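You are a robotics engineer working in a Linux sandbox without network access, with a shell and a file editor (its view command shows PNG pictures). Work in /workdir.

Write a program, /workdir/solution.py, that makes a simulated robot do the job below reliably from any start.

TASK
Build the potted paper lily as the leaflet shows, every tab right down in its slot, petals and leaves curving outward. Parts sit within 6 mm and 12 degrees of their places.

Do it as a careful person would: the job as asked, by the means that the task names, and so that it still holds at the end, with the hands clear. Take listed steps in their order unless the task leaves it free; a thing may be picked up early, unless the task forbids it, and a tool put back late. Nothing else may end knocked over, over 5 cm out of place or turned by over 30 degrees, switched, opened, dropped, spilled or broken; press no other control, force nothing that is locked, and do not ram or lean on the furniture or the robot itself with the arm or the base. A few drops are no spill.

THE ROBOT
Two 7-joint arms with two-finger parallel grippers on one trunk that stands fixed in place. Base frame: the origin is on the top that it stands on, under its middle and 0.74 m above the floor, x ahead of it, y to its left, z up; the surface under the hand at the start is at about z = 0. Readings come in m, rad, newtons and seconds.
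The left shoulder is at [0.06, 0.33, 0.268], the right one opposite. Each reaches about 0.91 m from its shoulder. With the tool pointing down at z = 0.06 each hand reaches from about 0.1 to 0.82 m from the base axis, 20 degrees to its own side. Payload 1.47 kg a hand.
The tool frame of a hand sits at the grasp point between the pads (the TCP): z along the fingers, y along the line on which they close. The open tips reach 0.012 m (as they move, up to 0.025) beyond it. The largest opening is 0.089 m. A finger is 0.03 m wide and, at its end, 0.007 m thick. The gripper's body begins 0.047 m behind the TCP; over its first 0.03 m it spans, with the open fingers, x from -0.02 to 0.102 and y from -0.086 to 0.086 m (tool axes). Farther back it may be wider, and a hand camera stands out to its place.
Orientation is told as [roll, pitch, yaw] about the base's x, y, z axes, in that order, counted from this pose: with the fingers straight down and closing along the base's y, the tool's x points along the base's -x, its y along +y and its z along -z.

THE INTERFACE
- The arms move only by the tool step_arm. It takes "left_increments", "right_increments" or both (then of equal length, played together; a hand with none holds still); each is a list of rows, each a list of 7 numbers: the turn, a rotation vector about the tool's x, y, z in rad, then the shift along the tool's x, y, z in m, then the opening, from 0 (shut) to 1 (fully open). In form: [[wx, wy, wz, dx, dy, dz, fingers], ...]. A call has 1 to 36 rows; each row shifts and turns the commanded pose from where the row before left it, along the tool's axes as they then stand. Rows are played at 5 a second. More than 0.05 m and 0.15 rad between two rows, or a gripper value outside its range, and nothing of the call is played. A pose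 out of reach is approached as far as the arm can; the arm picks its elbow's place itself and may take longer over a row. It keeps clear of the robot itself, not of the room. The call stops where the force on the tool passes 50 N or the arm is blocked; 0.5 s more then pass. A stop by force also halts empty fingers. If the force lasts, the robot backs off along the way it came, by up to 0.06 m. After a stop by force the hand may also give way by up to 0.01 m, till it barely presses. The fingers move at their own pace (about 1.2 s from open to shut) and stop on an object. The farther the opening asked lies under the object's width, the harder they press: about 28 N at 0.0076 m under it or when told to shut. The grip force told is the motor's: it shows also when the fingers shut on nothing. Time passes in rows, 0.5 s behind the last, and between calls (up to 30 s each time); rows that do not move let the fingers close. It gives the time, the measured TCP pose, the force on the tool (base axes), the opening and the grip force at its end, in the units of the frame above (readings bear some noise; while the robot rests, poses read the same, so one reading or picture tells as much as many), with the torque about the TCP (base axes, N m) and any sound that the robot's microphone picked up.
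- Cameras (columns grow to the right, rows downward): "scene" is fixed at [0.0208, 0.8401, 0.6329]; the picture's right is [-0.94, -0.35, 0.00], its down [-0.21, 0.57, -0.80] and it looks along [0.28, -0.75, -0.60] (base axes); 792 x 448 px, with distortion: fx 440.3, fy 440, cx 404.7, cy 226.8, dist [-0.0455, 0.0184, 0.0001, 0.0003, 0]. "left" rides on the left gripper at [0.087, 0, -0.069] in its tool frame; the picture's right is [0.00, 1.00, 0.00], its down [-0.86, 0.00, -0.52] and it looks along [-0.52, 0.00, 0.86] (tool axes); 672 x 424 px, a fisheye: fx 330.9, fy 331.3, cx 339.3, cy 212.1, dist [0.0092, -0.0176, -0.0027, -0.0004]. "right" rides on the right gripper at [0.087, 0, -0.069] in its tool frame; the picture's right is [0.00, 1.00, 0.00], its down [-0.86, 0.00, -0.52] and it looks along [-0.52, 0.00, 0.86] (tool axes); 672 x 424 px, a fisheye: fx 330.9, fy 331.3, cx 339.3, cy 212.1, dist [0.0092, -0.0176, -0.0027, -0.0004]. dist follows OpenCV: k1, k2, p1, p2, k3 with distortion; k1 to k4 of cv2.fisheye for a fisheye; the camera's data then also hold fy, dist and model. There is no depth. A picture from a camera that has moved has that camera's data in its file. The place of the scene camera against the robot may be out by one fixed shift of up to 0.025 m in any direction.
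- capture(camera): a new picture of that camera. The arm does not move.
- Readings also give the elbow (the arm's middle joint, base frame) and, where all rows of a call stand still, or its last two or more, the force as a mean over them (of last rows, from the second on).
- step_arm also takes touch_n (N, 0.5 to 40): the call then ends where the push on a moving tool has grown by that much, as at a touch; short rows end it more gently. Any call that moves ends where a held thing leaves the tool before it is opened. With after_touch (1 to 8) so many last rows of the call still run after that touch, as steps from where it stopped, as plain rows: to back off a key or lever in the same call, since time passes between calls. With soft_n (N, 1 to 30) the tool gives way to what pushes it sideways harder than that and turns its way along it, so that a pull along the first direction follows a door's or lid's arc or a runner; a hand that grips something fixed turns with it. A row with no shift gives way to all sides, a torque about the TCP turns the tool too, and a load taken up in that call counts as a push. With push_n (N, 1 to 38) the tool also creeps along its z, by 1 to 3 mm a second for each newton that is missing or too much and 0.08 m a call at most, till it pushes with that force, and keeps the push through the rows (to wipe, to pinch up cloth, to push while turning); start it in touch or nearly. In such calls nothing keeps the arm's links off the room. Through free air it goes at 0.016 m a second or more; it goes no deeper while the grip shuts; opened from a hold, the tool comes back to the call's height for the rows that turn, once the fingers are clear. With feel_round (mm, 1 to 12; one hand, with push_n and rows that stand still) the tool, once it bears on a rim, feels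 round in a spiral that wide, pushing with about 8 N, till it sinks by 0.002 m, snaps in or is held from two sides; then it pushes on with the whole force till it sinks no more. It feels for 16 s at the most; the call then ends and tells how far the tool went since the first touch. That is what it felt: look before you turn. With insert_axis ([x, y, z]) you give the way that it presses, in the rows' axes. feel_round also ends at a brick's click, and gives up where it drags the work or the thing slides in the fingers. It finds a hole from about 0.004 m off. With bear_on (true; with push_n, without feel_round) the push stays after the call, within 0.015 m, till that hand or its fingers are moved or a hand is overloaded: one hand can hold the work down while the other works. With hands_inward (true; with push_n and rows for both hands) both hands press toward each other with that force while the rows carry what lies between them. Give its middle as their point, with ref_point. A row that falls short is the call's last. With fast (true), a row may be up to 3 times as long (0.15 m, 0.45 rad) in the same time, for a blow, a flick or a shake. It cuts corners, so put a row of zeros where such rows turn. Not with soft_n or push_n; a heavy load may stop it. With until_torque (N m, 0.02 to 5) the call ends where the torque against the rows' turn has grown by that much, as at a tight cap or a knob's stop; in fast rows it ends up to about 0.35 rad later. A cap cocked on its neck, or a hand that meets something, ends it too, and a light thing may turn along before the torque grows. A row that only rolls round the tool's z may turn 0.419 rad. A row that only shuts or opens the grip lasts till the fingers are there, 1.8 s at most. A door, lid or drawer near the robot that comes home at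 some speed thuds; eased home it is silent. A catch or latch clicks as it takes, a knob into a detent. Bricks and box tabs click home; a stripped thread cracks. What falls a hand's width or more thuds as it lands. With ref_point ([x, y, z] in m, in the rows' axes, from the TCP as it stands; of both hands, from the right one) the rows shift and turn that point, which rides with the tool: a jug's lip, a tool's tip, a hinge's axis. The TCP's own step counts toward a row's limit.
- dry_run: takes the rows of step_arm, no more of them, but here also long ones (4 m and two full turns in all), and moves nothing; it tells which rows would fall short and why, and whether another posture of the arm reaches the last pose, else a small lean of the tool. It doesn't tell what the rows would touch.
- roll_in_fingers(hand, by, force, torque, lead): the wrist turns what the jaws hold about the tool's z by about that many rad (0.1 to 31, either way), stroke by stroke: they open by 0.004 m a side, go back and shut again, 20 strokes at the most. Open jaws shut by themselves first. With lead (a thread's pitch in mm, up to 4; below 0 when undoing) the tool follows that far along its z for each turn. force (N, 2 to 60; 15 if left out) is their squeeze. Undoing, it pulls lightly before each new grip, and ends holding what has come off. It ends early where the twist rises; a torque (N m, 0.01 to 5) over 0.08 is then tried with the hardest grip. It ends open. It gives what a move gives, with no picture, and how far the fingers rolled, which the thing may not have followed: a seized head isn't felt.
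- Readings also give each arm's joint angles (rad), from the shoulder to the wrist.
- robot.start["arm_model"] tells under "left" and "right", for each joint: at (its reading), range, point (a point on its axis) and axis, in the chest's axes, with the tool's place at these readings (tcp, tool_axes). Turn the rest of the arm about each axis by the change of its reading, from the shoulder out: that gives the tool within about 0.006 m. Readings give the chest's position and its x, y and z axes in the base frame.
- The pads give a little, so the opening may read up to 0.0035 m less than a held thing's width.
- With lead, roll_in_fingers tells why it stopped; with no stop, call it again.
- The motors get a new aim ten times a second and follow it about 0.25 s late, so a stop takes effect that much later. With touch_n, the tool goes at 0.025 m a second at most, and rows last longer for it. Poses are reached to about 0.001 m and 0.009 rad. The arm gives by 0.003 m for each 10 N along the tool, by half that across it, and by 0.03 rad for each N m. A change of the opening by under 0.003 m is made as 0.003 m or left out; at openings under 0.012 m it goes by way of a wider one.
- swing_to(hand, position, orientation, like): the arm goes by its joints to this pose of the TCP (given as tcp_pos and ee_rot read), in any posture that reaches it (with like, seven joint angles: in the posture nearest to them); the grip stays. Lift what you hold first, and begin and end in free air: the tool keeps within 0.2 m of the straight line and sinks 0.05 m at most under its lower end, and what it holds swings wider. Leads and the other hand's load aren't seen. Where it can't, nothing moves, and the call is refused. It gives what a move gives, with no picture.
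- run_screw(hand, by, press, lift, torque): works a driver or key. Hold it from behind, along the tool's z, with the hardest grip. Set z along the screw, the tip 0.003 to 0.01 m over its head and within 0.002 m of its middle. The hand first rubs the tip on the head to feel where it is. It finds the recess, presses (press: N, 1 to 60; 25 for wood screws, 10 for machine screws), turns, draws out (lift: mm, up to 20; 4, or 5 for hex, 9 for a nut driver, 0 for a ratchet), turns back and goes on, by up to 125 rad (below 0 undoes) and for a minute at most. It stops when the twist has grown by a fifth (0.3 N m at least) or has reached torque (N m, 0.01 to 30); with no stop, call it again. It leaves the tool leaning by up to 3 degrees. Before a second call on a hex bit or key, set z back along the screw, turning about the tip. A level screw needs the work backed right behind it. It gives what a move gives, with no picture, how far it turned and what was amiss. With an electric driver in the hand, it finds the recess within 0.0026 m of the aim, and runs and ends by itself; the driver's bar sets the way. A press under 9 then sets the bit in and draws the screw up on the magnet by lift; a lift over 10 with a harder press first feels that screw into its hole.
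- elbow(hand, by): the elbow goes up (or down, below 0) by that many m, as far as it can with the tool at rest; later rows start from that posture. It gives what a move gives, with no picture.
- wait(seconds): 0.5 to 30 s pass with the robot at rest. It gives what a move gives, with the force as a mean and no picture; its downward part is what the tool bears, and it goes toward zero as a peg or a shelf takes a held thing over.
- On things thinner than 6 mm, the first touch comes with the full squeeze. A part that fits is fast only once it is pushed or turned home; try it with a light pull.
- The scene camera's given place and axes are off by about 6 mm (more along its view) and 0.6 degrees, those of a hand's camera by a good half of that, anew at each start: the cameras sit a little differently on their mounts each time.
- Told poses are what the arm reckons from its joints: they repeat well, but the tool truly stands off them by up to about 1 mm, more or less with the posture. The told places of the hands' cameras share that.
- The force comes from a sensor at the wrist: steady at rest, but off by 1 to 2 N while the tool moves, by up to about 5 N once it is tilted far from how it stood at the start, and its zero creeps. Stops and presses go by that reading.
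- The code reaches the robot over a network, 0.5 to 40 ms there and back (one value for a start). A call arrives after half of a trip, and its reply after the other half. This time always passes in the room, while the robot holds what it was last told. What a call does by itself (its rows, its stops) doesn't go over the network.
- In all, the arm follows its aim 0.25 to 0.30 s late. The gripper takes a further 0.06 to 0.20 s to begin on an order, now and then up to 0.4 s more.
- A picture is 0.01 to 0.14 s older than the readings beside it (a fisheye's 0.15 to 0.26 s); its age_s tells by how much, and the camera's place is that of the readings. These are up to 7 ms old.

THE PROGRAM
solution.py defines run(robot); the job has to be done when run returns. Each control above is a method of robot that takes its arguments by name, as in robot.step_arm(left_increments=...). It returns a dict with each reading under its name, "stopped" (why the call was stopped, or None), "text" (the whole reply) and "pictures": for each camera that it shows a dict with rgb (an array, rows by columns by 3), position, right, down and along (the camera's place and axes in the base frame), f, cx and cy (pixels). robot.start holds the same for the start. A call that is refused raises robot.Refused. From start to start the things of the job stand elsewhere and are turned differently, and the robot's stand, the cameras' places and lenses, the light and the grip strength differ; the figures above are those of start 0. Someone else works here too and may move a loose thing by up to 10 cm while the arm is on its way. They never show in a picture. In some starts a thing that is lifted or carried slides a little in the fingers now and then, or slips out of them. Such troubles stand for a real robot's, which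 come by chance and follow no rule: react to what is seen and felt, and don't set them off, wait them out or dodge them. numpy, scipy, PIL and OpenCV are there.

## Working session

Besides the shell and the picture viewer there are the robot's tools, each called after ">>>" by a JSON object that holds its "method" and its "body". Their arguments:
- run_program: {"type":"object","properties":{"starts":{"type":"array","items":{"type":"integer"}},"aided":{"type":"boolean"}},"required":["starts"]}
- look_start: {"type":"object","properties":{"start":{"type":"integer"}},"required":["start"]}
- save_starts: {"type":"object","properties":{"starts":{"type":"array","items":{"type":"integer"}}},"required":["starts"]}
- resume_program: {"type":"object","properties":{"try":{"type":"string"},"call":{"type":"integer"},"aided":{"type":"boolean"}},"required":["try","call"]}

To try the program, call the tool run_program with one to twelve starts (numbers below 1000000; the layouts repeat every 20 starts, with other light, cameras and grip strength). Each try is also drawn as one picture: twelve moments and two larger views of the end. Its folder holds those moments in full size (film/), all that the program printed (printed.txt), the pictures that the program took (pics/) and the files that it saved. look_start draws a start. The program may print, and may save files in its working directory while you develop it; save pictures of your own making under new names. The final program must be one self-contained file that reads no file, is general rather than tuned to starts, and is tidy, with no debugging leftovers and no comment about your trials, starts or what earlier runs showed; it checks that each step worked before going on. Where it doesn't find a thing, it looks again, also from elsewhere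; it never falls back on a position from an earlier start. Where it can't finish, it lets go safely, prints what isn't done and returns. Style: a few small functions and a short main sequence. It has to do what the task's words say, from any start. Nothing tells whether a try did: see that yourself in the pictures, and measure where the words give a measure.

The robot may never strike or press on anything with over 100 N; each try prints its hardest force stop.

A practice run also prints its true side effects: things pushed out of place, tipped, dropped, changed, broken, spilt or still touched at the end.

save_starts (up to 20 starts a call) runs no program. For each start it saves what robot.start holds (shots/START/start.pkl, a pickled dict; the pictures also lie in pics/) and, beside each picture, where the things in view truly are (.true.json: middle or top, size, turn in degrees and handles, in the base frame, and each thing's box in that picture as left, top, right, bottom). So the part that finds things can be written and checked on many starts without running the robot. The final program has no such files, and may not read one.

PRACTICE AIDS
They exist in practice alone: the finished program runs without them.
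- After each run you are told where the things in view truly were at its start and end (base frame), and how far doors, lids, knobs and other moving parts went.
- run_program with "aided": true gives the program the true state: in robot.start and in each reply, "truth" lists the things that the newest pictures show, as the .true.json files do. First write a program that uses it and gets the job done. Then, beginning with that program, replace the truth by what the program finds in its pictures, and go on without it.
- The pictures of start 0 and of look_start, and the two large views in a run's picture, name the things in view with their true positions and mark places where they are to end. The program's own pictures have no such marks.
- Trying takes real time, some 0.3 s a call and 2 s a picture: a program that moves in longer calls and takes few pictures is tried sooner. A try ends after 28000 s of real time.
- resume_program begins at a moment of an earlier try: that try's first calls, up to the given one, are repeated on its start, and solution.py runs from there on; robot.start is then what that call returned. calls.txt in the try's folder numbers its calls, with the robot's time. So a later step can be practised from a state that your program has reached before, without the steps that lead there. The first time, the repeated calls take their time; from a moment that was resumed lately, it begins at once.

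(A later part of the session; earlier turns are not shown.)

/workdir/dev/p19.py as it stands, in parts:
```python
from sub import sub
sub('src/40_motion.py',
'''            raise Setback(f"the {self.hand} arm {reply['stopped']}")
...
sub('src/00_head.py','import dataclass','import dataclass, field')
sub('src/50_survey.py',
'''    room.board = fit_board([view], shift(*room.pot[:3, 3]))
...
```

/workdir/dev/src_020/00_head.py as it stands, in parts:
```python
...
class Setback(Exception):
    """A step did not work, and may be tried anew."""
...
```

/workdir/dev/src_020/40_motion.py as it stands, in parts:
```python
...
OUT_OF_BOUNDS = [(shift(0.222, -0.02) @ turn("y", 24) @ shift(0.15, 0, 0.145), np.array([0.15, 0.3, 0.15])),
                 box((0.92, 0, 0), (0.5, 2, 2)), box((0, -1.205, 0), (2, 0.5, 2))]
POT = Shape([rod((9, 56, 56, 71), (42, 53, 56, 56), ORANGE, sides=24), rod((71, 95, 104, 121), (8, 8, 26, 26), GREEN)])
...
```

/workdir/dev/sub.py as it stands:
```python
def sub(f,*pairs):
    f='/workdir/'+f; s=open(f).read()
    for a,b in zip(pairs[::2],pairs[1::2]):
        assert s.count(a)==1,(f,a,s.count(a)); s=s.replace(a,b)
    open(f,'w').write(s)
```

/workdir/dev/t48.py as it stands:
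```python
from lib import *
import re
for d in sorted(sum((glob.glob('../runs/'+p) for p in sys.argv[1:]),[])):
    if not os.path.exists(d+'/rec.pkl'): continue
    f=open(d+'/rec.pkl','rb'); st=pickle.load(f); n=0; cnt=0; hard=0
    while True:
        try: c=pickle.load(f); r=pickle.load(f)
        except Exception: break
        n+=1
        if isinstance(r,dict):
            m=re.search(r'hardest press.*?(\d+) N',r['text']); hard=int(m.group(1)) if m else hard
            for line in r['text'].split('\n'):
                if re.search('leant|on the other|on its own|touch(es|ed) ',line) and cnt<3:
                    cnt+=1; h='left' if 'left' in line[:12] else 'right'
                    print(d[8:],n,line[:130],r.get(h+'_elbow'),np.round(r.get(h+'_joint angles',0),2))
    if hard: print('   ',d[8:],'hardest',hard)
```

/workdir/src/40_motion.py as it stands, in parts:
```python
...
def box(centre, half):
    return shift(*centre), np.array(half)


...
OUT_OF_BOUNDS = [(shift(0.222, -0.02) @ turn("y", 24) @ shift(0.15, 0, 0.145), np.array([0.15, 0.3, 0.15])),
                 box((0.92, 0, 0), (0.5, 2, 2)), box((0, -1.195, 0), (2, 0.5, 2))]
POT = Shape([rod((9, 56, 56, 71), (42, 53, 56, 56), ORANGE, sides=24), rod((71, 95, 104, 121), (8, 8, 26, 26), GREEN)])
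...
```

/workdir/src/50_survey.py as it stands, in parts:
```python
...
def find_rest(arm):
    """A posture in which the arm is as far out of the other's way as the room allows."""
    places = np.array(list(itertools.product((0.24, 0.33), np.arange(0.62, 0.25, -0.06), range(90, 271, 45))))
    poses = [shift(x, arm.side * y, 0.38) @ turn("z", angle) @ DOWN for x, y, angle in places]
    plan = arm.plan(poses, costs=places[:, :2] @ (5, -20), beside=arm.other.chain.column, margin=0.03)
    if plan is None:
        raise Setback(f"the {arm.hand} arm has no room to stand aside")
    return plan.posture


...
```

```bash
cd /workdir/dev; export OMP_NUM_THREADS=1; cat > /tmp/e.py <<'P'
from sub import sub
sub('src/40_motion.py','box((0, -1.195, 0)','box((0, -1.205, 0)')
sub('src/50_survey.py','''    plan = arm.plan(poses, costs=places[:, :2] @ (5, -20), beside=arm.other.chain.column, margin=0.03)
    if plan is None:
        raise Setback(f"the {arm.hand} arm has no room to stand aside")
    return plan.posture
''','''    for margin in (0.03, 0.02, 0.01):
        plan = arm.plan(poses, costs=places[:, :2] @ (5, -20), beside=arm.other.chain.column, margin=margin)
        if plan:
            return plan.posture
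    raise Setback(f"the {arm.hand} arm has no room to stand aside")
''')
P
cp /tmp/e.py e_tmp.py; python3 e_tmp.py; ./build.sh dev/debug.py; time python3 t38.py
```

```text
1636 solution.py
0 [0.315 0.075] -0.2 l  [240. 620. 380.] [-0.6 -0.5 -0.3  2.  -0.2  1.6 -2.4] r  [ 330. -500.  380.] [-0.3 -0.5 -0.2  2.1 -0.1  1.6 -2. ]
1 [ 0.315 -0.125] 0.0 l  [240. 620. 380.] [-0.6 -0.5 -0.3  2.  -0.1  1.6 -2.5] r  [ 240. -620.  380.] [-0.7 -0.5 -0.2  2.  -0.1  1.6  0.7]
2 [ 0.265 -0.075] 0.2 l  [240. 620. 380.] [-0.6 -0.5 -0.3  2.  -0.1  1.6 -2.4] r  [ 240. -620.  380.] [-0.5 -0.5 -0.4  2.  -0.2  1.6 -2.4]
3 [0.314 0.175] 0.1 l  [240. 620. 380.] [-0.7 -0.5 -0.3  2.  -0.1  1.6  0.7] r  [ 330. -380.  380.] [-0.1 -0.7 -0.1  2.2 -0.   1.6 -1.7]
4 [ 0.264 -0.075] -0.1 l  [240. 620. 380.] [-0.6 -0.5 -0.3  2.  -0.1  1.6 -2.5] r  [ 240. -620.  380.] [-0.4 -0.5 -0.5  2.  -0.2  1.6 -2.3]
5 [0.315 0.025] -0.3 l  [240. 620. 380.] [-0.6 -0.5 -0.3  2.  -0.1  1.6 -2.4] r  [ 240. -560.  380.] [-0.4 -0.7 -0.3  2.1 -0.2  1.6 -2.2]
6 [0.315 0.075] -0.0 l  [240. 620. 380.] [-0.5 -0.5 -0.4  2.  -0.2  1.6 -2.4] r  [ 330. -500.  380.] [-0.3 -0.5 -0.2  2.1 -0.1  1.6 -2. ]
7 [ 0.315 -0.025] 0.1 l  [240. 620. 380.] [-0.6 -0.5 -0.3  2.  -0.1  1.6 -2.4] r  [ 240. -620.  380.] [-0.4 -0.5 -0.4  2.  -0.2  1.6 -2.4]
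8 [0.315 0.025] -0.2 l  [240. 620. 380.] [-0.6 -0.5 -0.3  2.  -0.1  1.6 -2.4] r  [ 240. -560.  380.] [-0.5 -0.6 -0.3  2.1 -0.2  1.6 -2.3]
9 [0.264 0.075] -0.1 l  [240. 620. 380.] [-0.6 -0.5 -0.3  2.  -0.1  1.6 -2.4] r  [ 240. -500.  380.] [-0.7 -0.8 -0.1  2.2 -0.   1.7 -0.7]
10 [0.315 0.025] -0.1 l  [240. 620. 380.] [-0.6 -0.5 -0.3  2.  -0.1  1.6 -2.4] r  [ 240. -560.  380.] [-0.5 -0.6 -0.3  2.1 -0.2  1.6 -2.3]
11 [0.315 0.025] 0.1 l  [240. 620. 380.] [-0.6 -0.5 -0.3  2.  -0.1  1.6 -2.4] r  [ 240. -560.  380.] [-0.4 -0.7 -0.3  2.1 -0.2  1.6 -2.2]
12 [0.315 0.175] 0.0 l  [240. 620. 380.] [-0.7 -0.5 -0.3  2.  -0.1  1.6  0.7] r  [ 330. -380.  380.] [-0.1 -0.7 -0.1  2.2 -0.   1.6 -1.7]
13 [0.314 0.075] 0.0 l  [240. 620. 380.] [-0.7 -0.5 -0.2  2.  -0.1  1.6  0.7] r  [ 330. -500.  380.] [-0.3 -0.5 -0.2  2.1 -0.1  1.6 -2. ]
14 [ 0.316 -0.025] -0.1 l  [240. 620. 380.] [-0.6 -0.5 -0.3  2.  -0.1  1.6 -2.4] r  [ 240. -620.  380.] [-0.5 -0.5 -0.4  2.  -0.2  1.6 -2.4]
15 [ 0.265 -0.075] 0.1 l  [240. 620. 380.] [-0.6 -0.5 -0.3  2.  -0.1  1.6 -2.5] r  [ 240. -620.  380.] [-0.3 -0.5 -0.5  2.  -0.2  1.6 -2.3]
16 [ 0.316 -0.025] -0.1 l  [240. 620. 380.] [-0.6 -0.5 -0.3  2.  -0.1  1.6 -2.4] r  [ 240. -620.  380.] [-0.3 -0.5 -0.5  2.  -0.2  1.6 -2.3]
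17 [ 0.265 -0.075] -0.1 l  [240. 620. 380.] [-0.6 -0.5 -0.3  2.  -0.1  1.6 -2.4] r  [ 240. -620.  380.] [-0.5 -0.5 -0.4  2.  -0.2  1.6 -2.4]
18 [ 0.315 -0.225] 0.1 l  [240. 620. 380.] [-0.5 -0.5 -0.3  2.  -0.2  1.6 -2.4] r  [ 240. -620.  380.] [-0.6 -0.5 -0.3  2.  -0.1  1.6  0.7]
19 [ 0.315 -0.125] -0.0 l  [240. 620. 380.] [-0.6 -0.5 -0.3  2.  -0.1  1.6 -2.5] r  [ 240. -620.  380.] [-0.7 -0.5 -0.2  2.  -0.1  1.6  0.7]
real	0m6.835s
user	0m6.621s
sys	0m0.125s
```

```bash
cd /workdir; rm -rf dev/src_021; cp -r src dev/src_021
```

```text
(no output)
```

>>> {"method": "run_program", "body": {"starts": [340,361,384,405,426,448,471,493,514,535,557,579], "aided": true}}

```text
start 340: the program ran to its end; ended at 1128 s after 727 calls; force stops 0; side effects: none; picture: runs/021_start340/film.png
truly, at the start (base frame, m): leaf spray middle [0.41, -0.116, 0.035], turned -90.0 degrees; stamen bunch middle [0.475, 0.177, 0.019], turned 124.0 degrees; lily petal middle [0.178, 0.166, 0.01], turned -7.0 degrees; lily petal middle [0.3, 0.305, 0.048], turned 0.0 degrees; lily petal middle [0.254, 0.471, 0.008], turned -115.0 degrees; lily petal middle [0.198, -0.087, 0.016], turned -7.0 degrees; lily petal middle [0.3, -0.155, 0.048], turned 0.0 degrees; lily petal middle [0.146, -0.2, 0.008], turned -5.0 degrees; lily leaflet middle [0.635, 0.075, 0.133], turned -90.0 degrees; lily pot middle [0.315, 0.075, 0.065], turned -90.0 degrees; lily project board middle [0.36, 0.075, 0.012], turned -90.0 degrees
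truly, at the end (base frame, m): leaf spray middle [0.315, -0.003, 0.076], turned -90.0 degrees; stamen bunch middle [0.315, 0.075, 0.157], turned 136.0 degrees; lily petal middle [0.264, 0.104, 0.145], turned 150.0 degrees; lily petal middle [0.315, 0.019, 0.147], turned -90.0 degrees; lily petal middle [0.366, 0.046, 0.145], turned -30.0 degrees; lily petal middle [0.315, 0.134, 0.145], turned 90.0 degrees; lily petal middle [0.366, 0.104, 0.145], turned 30.0 degrees; lily petal middle [0.264, 0.046, 0.145], turned -150.0 degrees
Trying again: the petal has to be laid where it can be taken better
Trying again: the left arm stopped (left hand): the held thing left the tool; the commanded pose is now the measured one
Trying again: the right hand cannot get at the petal
The lily is built.
real 2365 calls 727

start 361: the program ran to its end; ended at 1484 s after 897 calls; force stops 0; side effects: none; picture: runs/021_start361/film.png
truly, at the start (base frame, m): leaf spray middle [0.41, -0.316, 0.035], turned -90.0 degrees; stamen bunch middle [0.506, -0.053, 0.017], turned 173.0 degrees; lily petal middle [0.3, 0.035, 0.048], turned 0.0 degrees; lily petal middle [0.3, 0.105, 0.048], turned 0.0 degrees; lily petal middle [0.3, 0.175, 0.048], turned 0.0 degrees; lily petal middle [0.3, -0.285, 0.048], turned 0.0 degrees; lily petal middle [0.3, -0.355, 0.048], turned 0.0 degrees; lily petal middle [0.174, -0.443, 0.008], turned -43.0 degrees; lily pot middle [0.315, -0.125, 0.065], turned -90.0 degrees; lily project board middle [0.36, -0.125, 0.012], turned -90.0 degrees; lily leaflet middle [0.64, -0.144, 0.133], turned -90.0 degrees
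truly, at the end (base frame, m): leaf spray middle [0.315, -0.203, 0.076], turned -90.0 degrees; stamen bunch middle [0.315, -0.124, 0.157], turned 136.0 degrees; lily petal middle [0.315, -0.183, 0.145], turned -90.0 degrees; lily petal middle [0.366, -0.096, 0.145], turned 30.0 degrees; lily petal middle [0.366, -0.154, 0.145], turned -30.0 degrees; lily petal middle [0.265, -0.154, 0.145], turned -150.0 degrees; lily petal middle [0.315, -0.066, 0.145], turned 90.0 degrees; lily petal middle [0.264, -0.095, 0.145], turned 150.0 degrees
Trying again: the right hand missed the petal
Trying again: the left hand cannot get at the petal
Trying again: the left hand cannot get at the petal
Trying again: the petal has to be laid where it can be taken better
Trying again: the right arm stopped (right hand): the held thing left the tool; the commanded pose is now the measured one
Trying again: the left arm stopped (left hand): the held thing left the tool; the commanded pose is now the measured one
Trying again: the petal has to be laid where it can be taken better
Trying again: the left arm stopped (left hand): the held thing left the tool; the commanded pose is now the measured one
The lily is built.
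real 3248 calls 897

start 384: the program ran to its end; ended at 1218 s after 744 calls; force stops 0; side effects: none; picture: runs/021_start384/film.png
truly, at the start (base frame, m): leaf spray middle [0.36, -0.266, 0.035], turned -90.0 degrees; stamen bunch middle [0.367, 0.039, 0.019], turned 26.0 degrees; lily petal middle [0.25, 0.085, 0.048], turned 0.0 degrees; lily petal middle [0.25, 0.155, 0.048], turned 0.0 degrees; lily petal middle [0.091, 0.198, 0.008], turned -6.0 degrees; lily petal middle [0.145, -0.227, 0.017], turned -2.0 degrees; lily petal middle [0.25, -0.305, 0.048], turned 0.0 degrees; lily petal middle [0.255, -0.452, 0.018], turned 80.0 degrees; lily leaflet middle [0.581, -0.064, 0.133], turned -89.0 degrees; lily pot middle [0.265, -0.075, 0.065], turned -90.0 degrees; lily project board middle [0.31, -0.075, 0.012], turned -90.0 degrees
truly, at the end (base frame, m): leaf spray middle [0.266, -0.153, 0.076], turned -90.0 degrees; stamen bunch middle [0.265, -0.075, 0.157], turned -134.0 degrees; lily petal middle [0.265, -0.133, 0.145], turned -90.0 degrees; lily petal middle [0.316, -0.104, 0.145], turned -30.0 degrees; lily petal middle [0.265, -0.016, 0.145], turned 90.0 degrees; lily petal middle [0.214, -0.104, 0.145], turned -150.0 degrees; lily petal middle [0.214, -0.045, 0.145], turned 150.0 degrees; lily petal middle [0.316, -0.045, 0.145], turned 30.0 degrees
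Trying again: the right hand cannot get at the petal
Trying again: the petal has to be laid where it can be taken better
Trying again: the petal has to be laid where it can be taken better
Trying again: the right arm stopped (right hand): the held thing left the tool; the commanded pose is now the measured one
The lily is built.
real 2531 calls 744

start 405: the program ran to its end; ended at 958 s after 628 calls; force stops 0; side effects: none; picture: runs/021_start405/film.png
truly, at the start (base frame, m): leaf spray middle [0.41, -0.166, 0.035], turned -90.0 degrees; stamen bunch middle [0.376, 0.159, 0.019], turned -4.0 degrees; lily petal middle [0.3, 0.185, 0.048], turned 0.0 degrees; lily petal middle [0.3, 0.255, 0.048], turned 0.0 degrees; lily petal middle [0.3, 0.325, 0.048], turned 0.0 degrees; lily petal middle [0.174, -0.136, 0.012], turned 12.0 degrees; lily petal middle [0.3, -0.205, 0.048], turned 0.0 degrees; lily petal middle [0.3, -0.275, 0.048], turned 0.0 degrees; lily pot middle [0.315, 0.025, 0.065], turned -90.0 degrees; lily project board middle [0.36, 0.025, 0.012], turned -90.0 degrees; lily leaflet middle [0.639, 0.015, 0.133], turned -93.0 degrees
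truly, at the end (base frame, m): leaf spray middle [0.315, -0.053, 0.076], turned -90.0 degrees; stamen bunch middle [0.315, 0.026, 0.157], turned 150.0 degrees; lily petal middle [0.315, -0.033, 0.145], turned -90.0 degrees; lily petal middle [0.264, -0.004, 0.145], turned -150.0 degrees; lily petal middle [0.366, -0.004, 0.145], turned -30.0 degrees; lily petal middle [0.264, 0.054, 0.145], turned 150.0 degrees; lily petal middle [0.315, 0.084, 0.145], turned 90.0 degrees; lily petal middle [0.366, 0.054, 0.145], turned 30.0 degrees
Trying again: the left arm stopped (left hand): the held thing left the tool; the commanded pose is now the measured one
The lily is built.
real 2039 calls 628

start 426: the program ran to its end; ended at 1352 s after 880 calls; force stops 0; side effects: none; picture: runs/021_start426/film.png
truly, at the start (base frame, m): leaf spray middle [0.41, -0.116, 0.035], turned -90.0 degrees; stamen bunch middle [0.482, 0.126, 0.019], turned -127.0 degrees; lily petal middle [0.159, 0.126, 0.008], turned -21.0 degrees; lily petal middle [0.3, 0.305, 0.048], turned 0.0 degrees; lily petal middle [0.239, 0.451, 0.008], turned -103.0 degrees; lily petal middle [0.176, -0.066, 0.019], turned 37.0 degrees; lily petal middle [0.3, -0.155, 0.048], turned 0.0 degrees; lily petal middle [0.19, -0.209, 0.014], turned -93.0 degrees; lily pot middle [0.315, 0.075, 0.065], turned -90.0 degrees; lily project board middle [0.36, 0.075, 0.012], turned -90.0 degrees; lily leaflet middle [0.638, 0.009, 0.133], turned -89.0 degrees
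truly, at the end (base frame, m): leaf spray middle [0.315, -0.003, 0.076], turned -90.0 degrees; stamen bunch middle [0.315, 0.075, 0.157], turned -135.0 degrees; lily petal middle [0.366, 0.104, 0.145], turned 30.0 degrees; lily petal middle [0.264, 0.105, 0.145], turned 150.0 degrees; lily petal middle [0.315, 0.017, 0.145], turned -90.0 degrees; lily petal middle [0.366, 0.046, 0.145], turned -30.0 degrees; lily petal middle [0.315, 0.134, 0.145], turned 90.0 degrees; lily petal middle [0.264, 0.046, 0.145], turned -150.0 degrees
Trying again: the right hand cannot get at the petal
Trying again: the right hand cannot get at the petal
Trying again: the right hand missed the petal
Trying again: the right hand missed the petal
Trying again: the right hand missed the petal
Trying again: the petal has to be laid where it can be taken better
The lily is built.
real 2771 calls 880

start 448: the program ran to its end; ended at 880 s after 544 calls; force stops 0; side effects: none; picture: runs/021_start448/film.png
truly, at the start (base frame, m): leaf spray middle [0.41, -0.166, 0.035], turned -90.0 degrees; stamen bunch middle [0.374, 0.129, 0.019], turned 39.0 degrees; lily petal middle [0.3, 0.185, 0.048], turned 0.0 degrees; lily petal middle [0.3, 0.255, 0.048], turned 0.0 degrees; lily petal middle [0.3, 0.325, 0.048], turned 0.0 degrees; lily petal middle [0.3, -0.135, 0.048], turned 0.0 degrees; lily petal middle [0.3, -0.205, 0.048], turned 0.0 degrees; lily petal middle [0.24, -0.381, 0.032], turned 28.0 degrees; lily pot middle [0.315, 0.025, 0.065], turned -90.0 degrees; lily project board middle [0.36, 0.025, 0.012], turned -90.0 degrees; lily leaflet middle [0.64, -0.01, 0.133], turned -88.0 degrees
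truly, at the end (base frame, m): leaf spray middle [0.315, -0.053, 0.076], turned -90.0 degrees; stamen bunch middle [0.315, 0.025, 0.157], turned 137.0 degrees; lily petal middle [0.315, -0.033, 0.145], turned -90.0 degrees; lily petal middle [0.266, 0.053, 0.147], turned 150.0 degrees; lily petal middle [0.366, -0.004, 0.145], turned -30.0 degrees; lily petal middle [0.264, -0.005, 0.145], turned -150.0 degrees; lily petal middle [0.364, 0.053, 0.147], turned 30.0 degrees; lily petal middle [0.315, 0.084, 0.145], turned 90.0 degrees
Trying again: the petal has to be laid where it can be taken better
The lily is built.
real 1892 calls 544

start 471: the program ran to its end; ended at 850 s after 553 calls; force stops 0; side effects: none; picture: runs/021_start471/film.png
truly, at the start (base frame, m): leaf spray middle [0.41, -0.166, 0.035], turned -90.0 degrees; stamen bunch middle [0.488, -0.06, 0.019], turned -89.0 degrees; lily petal middle [0.19, 0.065, 0.015], turned 0.0 degrees; lily petal middle [0.3, 0.255, 0.048], turned 0.0 degrees; lily petal middle [0.219, 0.433, 0.032], turned -115.0 degrees; lily petal middle [0.203, -0.061, 0.019], turned -7.0 degrees; lily petal middle [0.3, -0.205, 0.048], turned 0.0 degrees; lily petal middle [0.212, -0.304, 0.008], turned -32.0 degrees; lily leaflet middle [0.644, -0.016, 0.133], turned -92.0 degrees; lily pot middle [0.315, 0.025, 0.065], turned -90.0 degrees; lily project board middle [0.36, 0.025, 0.012], turned -90.0 degrees
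truly, at the end (base frame, m): leaf spray middle [0.315, -0.053, 0.076], turned -90.0 degrees; stamen bunch middle [0.315, 0.026, 0.157], turned 135.0 degrees; lily petal middle [0.264, 0.055, 0.145], turned 150.0 degrees; lily petal middle [0.366, -0.004, 0.145], turned -30.0 degrees; lily petal middle [0.315, -0.033, 0.145], turned -90.0 degrees; lily petal middle [0.264, -0.004, 0.145], turned -150.0 degrees; lily petal middle [0.366, 0.055, 0.145], turned 30.0 degrees; lily petal middle [0.315, 0.084, 0.145], turned 90.0 degrees
The lily is built.
real 1942 calls 553

start 493: the program ran to its end; ended at 1186 s after 740 calls; force stops 0; side effects: none; picture: runs/021_start493/film.png
truly, at the start (base frame, m): leaf spray middle [0.41, -0.116, 0.035], turned -90.0 degrees; stamen bunch middle [0.477, 0.059, 0.018], turned -58.0 degrees; lily petal middle [0.198, 0.186, 0.01], turned 157.0 degrees; lily petal middle [0.3, 0.305, 0.048], turned 0.0 degrees; lily petal middle [0.226, 0.479, 0.032], turned -153.0 degrees; lily petal middle [0.3, -0.085, 0.048], turned 0.0 degrees; lily petal middle [0.176, -0.071, 0.008], turned -24.0 degrees; lily petal middle [0.189, -0.269, 0.015], turned 29.0 degrees; lily leaflet middle [0.635, 0.075, 0.133], turned -90.0 degrees; lily pot middle [0.315, 0.075, 0.065], turned -90.0 degrees; lily project board middle [0.36, 0.075, 0.012], turned -90.0 degrees
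truly, at the end (base frame, m): leaf spray middle [0.315, -0.003, 0.076], turned -90.0 degrees; stamen bunch middle [0.315, 0.075, 0.157], turned 134.0 degrees; lily petal middle [0.264, 0.104, 0.145], turned 150.0 degrees; lily petal middle [0.366, 0.046, 0.145], turned -30.0 degrees; lily petal middle [0.264, 0.046, 0.145], turned -150.0 degrees; lily petal middle [0.315, 0.016, 0.145], turned -90.0 degrees; lily petal middle [0.315, 0.134, 0.145], turned 90.0 degrees; lily petal middle [0.366, 0.105, 0.145], turned 30.0 degrees
Trying again: the right hand cannot get at the petal
Trying again: the petal has to be laid where it can be taken better
Trying again: the left arm cannot get there
The lily is built.
real 2508 calls 740

start 514: the program ran to its end; ended at 950 s after 617 calls; force stops 0; side effects: none; picture: runs/021_start514/film.png
truly, at the start (base frame, m): leaf spray middle [0.41, -0.216, 0.035], turned -90.0 degrees; stamen bunch middle [0.418, 0.002, 0.019], turned -179.0 degrees; lily petal middle [0.3, 0.135, 0.048], turned 0.0 degrees; lily petal middle [0.06, 0.164, 0.008], turned -35.0 degrees; lily petal middle [0.449, 0.38, 0.014], turned 166.0 degrees; lily petal middle [0.168, -0.123, 0.008], turned -20.0 degrees; lily petal middle [0.3, -0.255, 0.048], turned 0.0 degrees; lily petal middle [0.3, -0.325, 0.048], turned 0.0 degrees; lily pot middle [0.315, -0.025, 0.065], turned -90.0 degrees; lily project board middle [0.36, -0.025, 0.012], turned -90.0 degrees; lily leaflet middle [0.637, -0.007, 0.133], turned -93.0 degrees
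truly, at the end (base frame, m): leaf spray middle [0.315, -0.103, 0.076], turned -90.0 degrees; stamen bunch middle [0.315, -0.024, 0.157], turned 136.0 degrees; lily petal middle [0.315, -0.081, 0.147], turned -90.0 degrees; lily petal middle [0.315, 0.034, 0.145], turned 90.0 degrees; lily petal middle [0.264, 0.004, 0.145], turned 150.0 degrees; lily petal middle [0.366, -0.054, 0.145], turned -30.0 degrees; lily petal middle [0.366, 0.004, 0.145], turned 30.0 degrees; lily petal middle [0.264, -0.055, 0.145], turned -150.0 degrees
Trying again: the petal has to be laid where it can be taken better
Trying again: the petal has to be laid where it can be taken better
The lily is built.
real 2031 calls 617

start 535: the program ran to its end; ended at 1236 s after 798 calls; force stops 0; side effects: none; picture: runs/021_start535/film.png
truly, at the start (base frame, m): leaf spray middle [0.36, -0.266, 0.035], turned -90.0 degrees; stamen bunch middle [0.402, 0.058, 0.019], turned 2.0 degrees; lily petal middle [0.25, 0.085, 0.048], turned 0.0 degrees; lily petal middle [0.25, 0.155, 0.048], turned 0.0 degrees; lily petal middle [0.25, 0.225, 0.048], turned 0.0 degrees; lily petal middle [0.25, -0.235, 0.048], turned 0.0 degrees; lily petal middle [0.14, -0.163, 0.014], turned -99.0 degrees; lily petal middle [0.075, -0.46, 0.008], turned -18.0 degrees; lily leaflet middle [0.576, -0.065, 0.133], turned -89.0 degrees; lily pot middle [0.265, -0.075, 0.065], turned -90.0 degrees; lily project board middle [0.31, -0.075, 0.012], turned -90.0 degrees
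truly, at the end (base frame, m): leaf spray middle [0.265, -0.153, 0.076], turned -90.0 degrees; stamen bunch middle [0.265, -0.074, 0.157], turned -150.0 degrees; lily petal middle [0.316, -0.046, 0.145], turned 30.0 degrees; lily petal middle [0.316, -0.104, 0.145], turned -30.0 degrees; lily petal middle [0.265, -0.016, 0.145], turned 90.0 degrees; lily petal middle [0.214, -0.104, 0.145], turned -150.0 degrees; lily petal middle [0.264, -0.133, 0.145], turned -90.0 degrees; lily petal middle [0.216, -0.046, 0.147], turned 150.0 degrees
Trying again: the petal has to be laid where it can be taken better
Trying again: the right arm stopped (right hand): the held thing left the tool; the commanded pose is now the measured one
Trying again: the right hand missed the petal
Trying again: the left hand missed the petal
Trying again: the right hand missed the petal
Trying again: the left hand cannot get at the petal
Trying again: the petal has to be laid where it can be taken better
The lily is built.
real 2619 calls 798

start 557: the program ran to its end; ended at 924 s after 609 calls; force stops 0; side effects: none; picture: runs/021_start557/film.png
truly, at the start (base frame, m): leaf spray middle [0.36, -0.266, 0.035], turned -90.0 degrees; stamen bunch middle [0.433, -0.011, 0.018], turned 82.0 degrees; lily petal middle [0.25, 0.085, 0.048], turned 0.0 degrees; lily petal middle [0.25, 0.155, 0.048], turned 0.0 degrees; lily petal middle [0.278, 0.314, 0.008], turned -143.0 degrees; lily petal middle [0.25, -0.235, 0.048], turned 0.0 degrees; lily petal middle [0.25, -0.305, 0.048], turned 0.0 degrees; lily petal middle [0.25, -0.375, 0.048], turned 0.0 degrees; lily leaflet middle [0.592, -0.034, 0.133], turned -92.0 degrees; lily pot middle [0.265, -0.075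, 0.065], turned -90.0 degrees; lily project board middle [0.31, -0.075, 0.012], turned -90.0 degrees
truly, at the end (base frame, m): leaf spray middle [0.265, -0.153, 0.076], turned -90.0 degrees; stamen bunch middle [0.265, -0.074, 0.157], turned -120.0 degrees; lily petal middle [0.316, -0.046, 0.145], turned 30.0 degrees; lily petal middle [0.316, -0.104, 0.145], turned -30.0 degrees; lily petal middle [0.214, -0.046, 0.145], turned 150.0 degrees; lily petal middle [0.266, -0.133, 0.145], turned -90.0 degrees; lily petal middle [0.266, -0.016, 0.145], turned 90.0 degrees; lily petal middle [0.214, -0.104, 0.145], turned -150.0 degrees
The lily is built.
real 2034 calls 609

start 579: the program ran to its end; ended at 894 s after 578 calls; force stops 0; side effects: none; picture: runs/021_start579/film.png
truly, at the start (base frame, m): leaf spray middle [0.41, -0.316, 0.035], turned -90.0 degrees; stamen bunch middle [0.409, -0.22, 0.025], turned -115.0 degrees; lily petal middle [0.156, -0.087, 0.008], turned -31.0 degrees; lily petal middle [0.3, 0.105, 0.048], turned 0.0 degrees; lily petal middle [0.238, 0.291, 0.01], turned -61.0 degrees; lily petal middle [0.3, -0.285, 0.048], turned 0.0 degrees; lily petal middle [0.3, -0.355, 0.048], turned 0.0 degrees; lily petal middle [0.3, -0.425, 0.048], turned 0.0 degrees; lily leaflet middle [0.63, -0.127, 0.133], turned -90.0 degrees; lily pot middle [0.315, -0.125, 0.065], turned -90.0 degrees; lily project board middle [0.36, -0.125, 0.012], turned -90.0 degrees
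truly, at the end (base frame, m): leaf spray middle [0.315, -0.203, 0.076], turned -90.0 degrees; stamen bunch middle [0.316, -0.125, 0.157], turned 135.0 degrees; lily petal middle [0.366, -0.154, 0.145], turned -30.0 degrees; lily petal middle [0.366, -0.095, 0.145], turned 30.0 degrees; lily petal middle [0.315, -0.066, 0.145], turned 90.0 degrees; lily petal middle [0.264, -0.154, 0.145], turned -150.0 degrees; lily petal middle [0.315, -0.183, 0.145], turned -90.0 degrees; lily petal middle [0.264, -0.096, 0.145], turned 150.0 degrees
Trying again: the petal has to be laid where it can be taken better
The lily is built.
real 1996 calls 578
```

```bash
cd /workdir; for s in 340 361 384 405 535; do echo == $s; grep -n -B7 -A1 "left the tool" runs/021_start$s/log.txt | grep -v "^--" | cut -c1-230 | grep -v SETBACK; done; cd dev; python3 t48.py '021_*' 2>&1 | tail -20
```

```text
== 340
166-169 261.2 step_ r [183.  130.2  64.7] q [ 0.98  0.29  0.33  2.2  -0.11  0.67 -1.43] F [0.2, 0.5, -0.4] w 0.0083 22.9   
168-170 264.6 swing r [226.7 110.9 160.1] q [ 0.85  0.15  0.34  2.06  0.03  1.02 -1.59] F [0.2, 0.3, -0.3] w 0.008 23.2 dq 0.011  
169-171 265.5 swing r [262.8 106.4 189.5] q [ 0.81  0.14  0.29  1.97  0.07  1.12 -1.46] F [0.3, -0.1, -0.3] w 0.008 22.5 dq 0.023  
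170-172 266.3 swing r [259.5 118.7 213.1] q [ 0.82  0.14  0.31  1.91  0.04  1.17 -1.5 ] F [0.3, 0.1, -0.5] w 0.008 23.1 dq 0.030  
171-173 267.7 swing r [330.5 143.5 258.4] q [ 0.78  0.33  0.27  1.53  0.02  1.39 -1.48] F [0.1, 0.1, -0.5] w 0.008 23.0 dq 0.014  
172-174 270.9 swing r [ 436.8 -127.2   99.6] q [ 0.46  0.31  0.05  2.   -0.04  1.2   0.72] F [0.3, 0.6, -0.4] w 0.008 22.9 dq 0.044  
173:175 272.8 step_ r [ 430.3 -131.3   78.5] q [ 0.46  0.33  0.05  2.04 -0.04  1.14  0.72] F [0.2, 0.4, -0.5] w 0.0 18.1  stopped in row 9 (right hand): the held thing left the tool; the commanded pose is now the measured one 
175-176 274.1 step_ r [ 430.4 -131.3   78.4] q [ 0.46  0.33  0.05  2.04 -0.04  1.14  0.72] F [0.21, 0.31, -0.3] w 0.0259 0.1   
218-221 347.2 step_ l [ 133.6 -171.9   71.1] q [1.23 0.44 0.07 1.94 0.39 0.94 2.48] F [0.4, -0.1, -0.4] w 0.0131 0.1   
219-222 348.2 step_ l [ 128.4 -171.2   57.9] q [1.24 0.46 0.08 1.96 0.4  0.91 2.47] F [0.3, -0.1, -0.4] w 0.0131 0.0   
220-223 351.3 step_ l [ 117.3 -170.1   29.8] q [1.25 0.5  0.09 1.98 0.42 0.84 2.46] F [0.5, -0.2, -0.4] w 0.0131 0.1   
221-224 352.6 step_ l [ 117.4 -170.7   31.2] q [1.25 0.5  0.09 1.98 0.41 0.84 2.46] F [0.55, 0.19, 1.4] w 0.0056 21.6   
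222-   grasped left petal at [ 0.  2. -2.] w 0.0056
223-225 355.2 step_ l [ 117.4 -170.    47.7] q [1.25 0.47 0.09 1.98 0.41 0.87 2.48] F [0.4, -0.2, -0.4] w 0.0056 21.6   
224-226 356.0 step_ l [ 116.9 -169.8   60.2] q [1.25 0.44 0.09 1.98 0.4  0.9  2.49] F [0.0, -0.5, -0.5] w 0.0056 21.7   
225:227 358.2 swing l [ 275.8 -160.1  159.2] q [1.14 0.19 0.01 2.07 0.03 0.73 2.53] F [0.4, 0.3, -0.1] w 0.0 17.4 dq 0.020 stopped (left hand): the held thing left the tool; the commanded pose is now the measured one 
227-228 360.5 swing l [499.5 115.3 244.3] q [ 0.72 -0.03 -0.26  2.05 -0.02  1.    1.91] F [0.4, 0.4, 0.1] w 0.0 17.2 dq 0.196  
== 361
614-603 1004.3 step_ r [145.2  84.6  61.2] q [ 0.98  0.17  0.37  2.38 -0.03  0.64 -1.42] F [0.7, 0.0, 0.0] w 0.018 0.1   
615-604 1007.5 step_ r [143.6  83.5  31.1] q [ 0.99  0.25  0.36  2.4  -0.09  0.55 -1.38] F [0.4, -0.2, -0.4] w 0.018 0.0   
616-605 1008.9 step_ r [143.6  83.6  31.1] q [ 0.99  0.25  0.36  2.4  -0.08  0.55 -1.38] F [0.53, -0.26, -0.41] w 0.0055 27.0   
617-   grasped right petal at [-0. -2. -2.] w 0.0055
618-606 1011.5 step_ r [143.1  83.6  50.1] q [ 0.98  0.2   0.37  2.39 -0.05  0.6  -1.4 ] F [0.3, -0.1, -0.2] w 0.0055 27.3   
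619-607 1012.3 step_ r [143.8  83.5  61.2] q [ 0.97  0.17  0.38  2.39 -0.03  0.64 -1.42] F [0.7, -0.2, -0.4] w 0.0055 26.9   
620-608 1015.3 swing r [321.6 166.9 168.6] q [ 0.8   0.22  0.39  2.06 -0.67  0.69 -1.55] F [0.8, 0.2, 0.3] w 0.0 1.4 dq 0.009  
621:609 1015.9 swing r [321.7 166.4 167.7] q [ 0.8   0.22  0.39  2.06 -0.67  0.68 -1.54] F [0.7, -0.5, -0.4] w 0.0 22.5 dq 0.564 stopped (right hand): the held thing left the tool; the commanded pose is now the measured one 
623-610 1017.1 swing r [319.1 130.  208.6] q [ 0.76  0.05  0.4   2.14 -0.53  0.75 -1.54] F [0.8, -0.3, -0.2] w 0.0 22.5 dq 0.008  
689-682 1132.1 step_ r [339.8  80.7 146.3] q [ 0.86  0.01  0.17  2.45 -1.72  0.42 -1.43] F [0.76, -0.18, -0.24] w 0.018 0.1   
690-683 1133.9 step_ r [316.5  69.9 169.3] q [ 0.88 -0.12  0.19  2.53 -1.57  0.42 -1.55] F [0.9, 0.0, -0.1] w 0.018 0.1   
691-684 1136.3 swing r [299.8  23.6 214.1] q [ 0.87 -0.39  0.26  2.68 -1.22  0.51 -1.63] F [0.8, 0.5, 0.0] w 0.018 0.0 dq 0.007  
692-685 1138.4 swing r [ 472.1 -310.5  341.2] q [ 0.27 -0.54  0.06  2.43 -0.77  0.99 -0.61] F [1.0, -0.2, -0.3] w 0.018 0.1 dq 0.006  
693-686 1140.7 swing r [ 387.9 -524.6  353.7] q [-0.21 -0.5  -0.09  2.23 -0.44  1.27  0.03] F [0.8, 0.0, -0.3] w 0.018 0.0 dq 0.006  
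694-687 1142.2 swing r [ 240.2 -619.5  379.7] q [-0.69 -0.46 -0.24  2.03 -0.1   1.56  0.67] F [0.7, -0.2, -0.6] w 0.018 0.1 dq 0.009  
695-688 1148.2 swing l [556.1 346.4 440.7] q [-0.11  0.11 -0.39  1.59  1.    1.76  0.12] F [0.2, -0.2, 0.1] w 0.034 11.7 dq 0.031  
696:689 1149.7 swing l [552.7 382.4 468.7] q [-0.19  0.24 -0.41  1.29  0.94  1.96  0.02] F [-0.2, -0.6, 0.5] w 0.0295 0.1 dq 1.838 stopped (left hand): the held thing left the tool; the commanded pose is now the measured one 
698-690 1151.4 swing l [ 95.6 559.7 645. ] q [-0.25 -0.35 -1.07  0.9   0.4   2.43  0.2 ] F [0.1, -0.1, 0.3] w 0.0295 0.1 dq 0.020  
789-788 1317.0 step_ l [192.4  36.1  74.6] q [ 1.02 -0.06  0.19  2.57 -0.14  0.84 -0.56] F [0.3, -0.4, 0.0] w 0.0127 0.0   
790-789 1318.0 step_ l [193.2  39.6  59.8] q [ 1.01 -0.02  0.19  2.59 -0.16  0.78 -0.55] F [0.3, -0.2, 0.1] w 0.0127 0.0   
791-790 1321.2 step_ l [193.7  46.4  31. ] q [ 1.    0.05  0.18  2.63 -0.2   0.68 -0.52] F [-1.4, -1.2, 0.8] w 0.0127 0.0   
792-791 1322.6 step_ l [193.7  46.4  31. ] q [ 1.    0.05  0.18  2.62 -0.21  0.69 -0.5 ] F [0.0, -0.29, 0.45] w 0.0055 26.5   
793-   grasped left petal at [-0.  2. -2.] w 0.0055
794-792 1325.0 step_ l [194.2  46.7  48.1] q [ 1.   -0.01  0.19  2.62 -0.18  0.75 -0.53] F [0.4, 0.0, 0.3] w 0.0055 27.0   
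795-793 1325.8 step_ l [194.1  47.2  60.3] q [ 1.   -0.04  0.19  2.62 -0.16  0.79 -0.55] F [0.4, -0.2, 0.0] w 0.0055 27.0   
796:794 1328.4 swing l [ 87.8  97.1 216.8] q [ 1.13 -0.68  0.33  2.6   0.11  1.4  -0.54] F [0.4, -0.3, -0.1] w 0.0 23.2 dq 0.040 stopped (left hand): the held thing left the tool; the commanded pose is now the measured one 
798-795 1330.3 swing l [341.7 254.6 307.4] q [ 0.23 -0.57  0.04  2.32 -0.    1.48  0.07] F [0.3, -0.3, 0.1] w 0.0 22.8 dq 0.010  
== 384
516-508 860.4 step_ r [505.9 162.7 207.1] q [-0.    0.72  0.84  1.58  0.4   0.82 -2.62] F [-1.08, -0.81, -0.91] w 0.0349 13.2   
517-   grasped right petal at [38.  0. 51.] w 0.0349
518-509 861.3 step_ l [451.6 232.2 179.6] q [-0.18  0.2  -0.1   2.23  1.    1.53  1.04] F [0.18, -0.07, 1.48] w 0.0181 0.0   
519-510 863.0 step_ l [456.1 263.5 193.8] q [-0.22  0.22 -0.14  2.17  0.95  1.6   1.05] F [0.3, -0.3, 1.2] w 0.0181 0.1   
520-511 865.2 swing l [239.4 620.4 380.5] q [-0.64 -0.47 -0.28  2.03 -0.12  1.57  0.68] F [0.1, -0.3, -0.5] w 0.0181 0.0 dq 0.005  
521-512 867.1 swing r [389.1 105.5 479.5] q [ 0.17  0.12  0.63  1.33  0.36  1.46 -2.9 ] F [-0.9, 0.2, -0.8] w 0.0344 12.8 dq 0.021  
522-513 869.3 swing r [ 505.6 -356.6  460.2] q [-0.1  -0.21  0.02  1.65  0.03  1.49 -2.64] F [-0.6, 0.2, -1.3] w 0.0344 12.2 dq 0.007  
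523:514 870.8 swing r [ 251.6 -657.5  419.3] q [-0.32 -0.49 -0.53  1.91 -0.22  1.52 -2.43] F [-1.7, -0.2, 0.9] w 0.0288 0.0 dq 0.074 stopped (right hand): the held thing left the tool; the commanded pose is now the measured one 
525-515 873.1 swing r [ 504.5 -358.1  460.8] q [-0.09 -0.21  0.01  1.65  0.03  1.49 -2.64] F [-0.7, 0.5, -1.4] w 0.0288 0.1 dq 0.017  
== 405
404-397 594.5 step_ l [ 303.8 -204.1  125. ] q [ 0.93  0.51  0.24  1.67 -0.09  0.99 -1.96] F [-0.2, 0.2, -0.4] w 0.0471 0.1   
405-398 597.7 step_ l [ 302.2 -204.3   95. ] q [ 0.93  0.55  0.24  1.7  -0.1   0.92 -1.95] F [0.1, 0.6, -0.3] w 0.0471 0.0   
406-399 599.3 step_ l [ 302.1 -204.3   95. ] q [ 0.93  0.55  0.24  1.7  -0.1   0.92 -1.95] F [-0.07, 0.52, -0.34] w 0.0341 12.6   
407-   grasped left petal at [38.  0. 51.] w 0.0341
408-400 601.9 step_ l [ 302.4 -204.4  114. ] q [ 0.92  0.52  0.25  1.68 -0.1   0.96 -1.95] F [0.0, 0.5, -0.7] w 0.0341 13.2   
409-401 602.6 step_ l [ 302.1 -203.7  125. ] q [ 0.92  0.51  0.25  1.67 -0.1   0.99 -1.96] F [0.1, 0.3, -0.5] w 0.0341 13.2   
410-402 605.4 swing l [489.8  92.8 276.7] q [ 0.43  0.06  0.06  1.83  0.03  1.27 -0.44] F [0.1, 0.2, -0.6] w 0.0341 12.9 dq 0.028  
411:403 608.0 swing l [416.6 357.8 384.9] q [-0.11 -0.39 -0.07  1.99  0.16  1.55  1.06] F [-0.2, 0.6, -0.3] w 0.0288 0.1 dq 0.010 stopped (left hand): the held thing left the tool; the commanded pose is now the measured one 
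413-404 610.2 swing l [240.8 620.1 379.8] q [-0.69 -0.46 -0.24  2.03 -0.1   1.56  0.67] F [-0.1, 0.4, -0.4] w 0.0288 0.0 dq 0.008  
== 535
314-315 500.7 step_ r [  62.8 -490.9   36.8] q [-0.93 -0.24 -0.37  2.93 -0.4   0.96 -0.02] F [0.4, -0.6, -0.5] w 0.0255 0.1   
315-316 502.0 step_ r [  63.1 -491.    37.5] q [-0.93 -0.25 -0.37  2.93 -0.4   0.96 -0.02] F [-0.57, -1.02, 0.74] w 0.0076 28.2   
316-   grasped right petal at [24.  1. 53.] w 0.0076
317-317 504.6 step_ r [  63.1 -490.5   55. ] q [-0.93 -0.33 -0.36  2.92 -0.39  1.05 -0.03] F [-0.1, -0.5, -0.8] w 0.0072 27.8   
318-318 505.3 step_ r [  63.  -489.7   67.4] q [-0.94 -0.39 -0.35  2.92 -0.39  1.11 -0.03] F [0.1, -0.5, -1.0] w 0.0072 27.9   
320-319 508.2 swing r [ 309.2 -424.8  237. ] q [-0.04 -0.53 -0.5   2.45  0.1   1.44 -0.96] F [-0.3, -0.8, -0.5] w 0.0068 27.4 dq 0.004  
321:320 509.6 swing r [ 426.4 -351.7  232.1] q [ 0.29 -0.12 -0.28  2.13 -0.11  1.41 -0.85] F [0.2, 11.9, -1.1] w 0.0 19.6 dq 0.254 stopped (right hand): the held thing left the tool; the commanded pose is now the measured one 
323-321 512.9 swing r [410.9  39.1 104.8] q [ 0.88  0.45  0.19  1.88 -0.76  1.19  0.06] F [-0.2, 0.7, 1.0] w 0.0 19.7 dq 0.009  
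```

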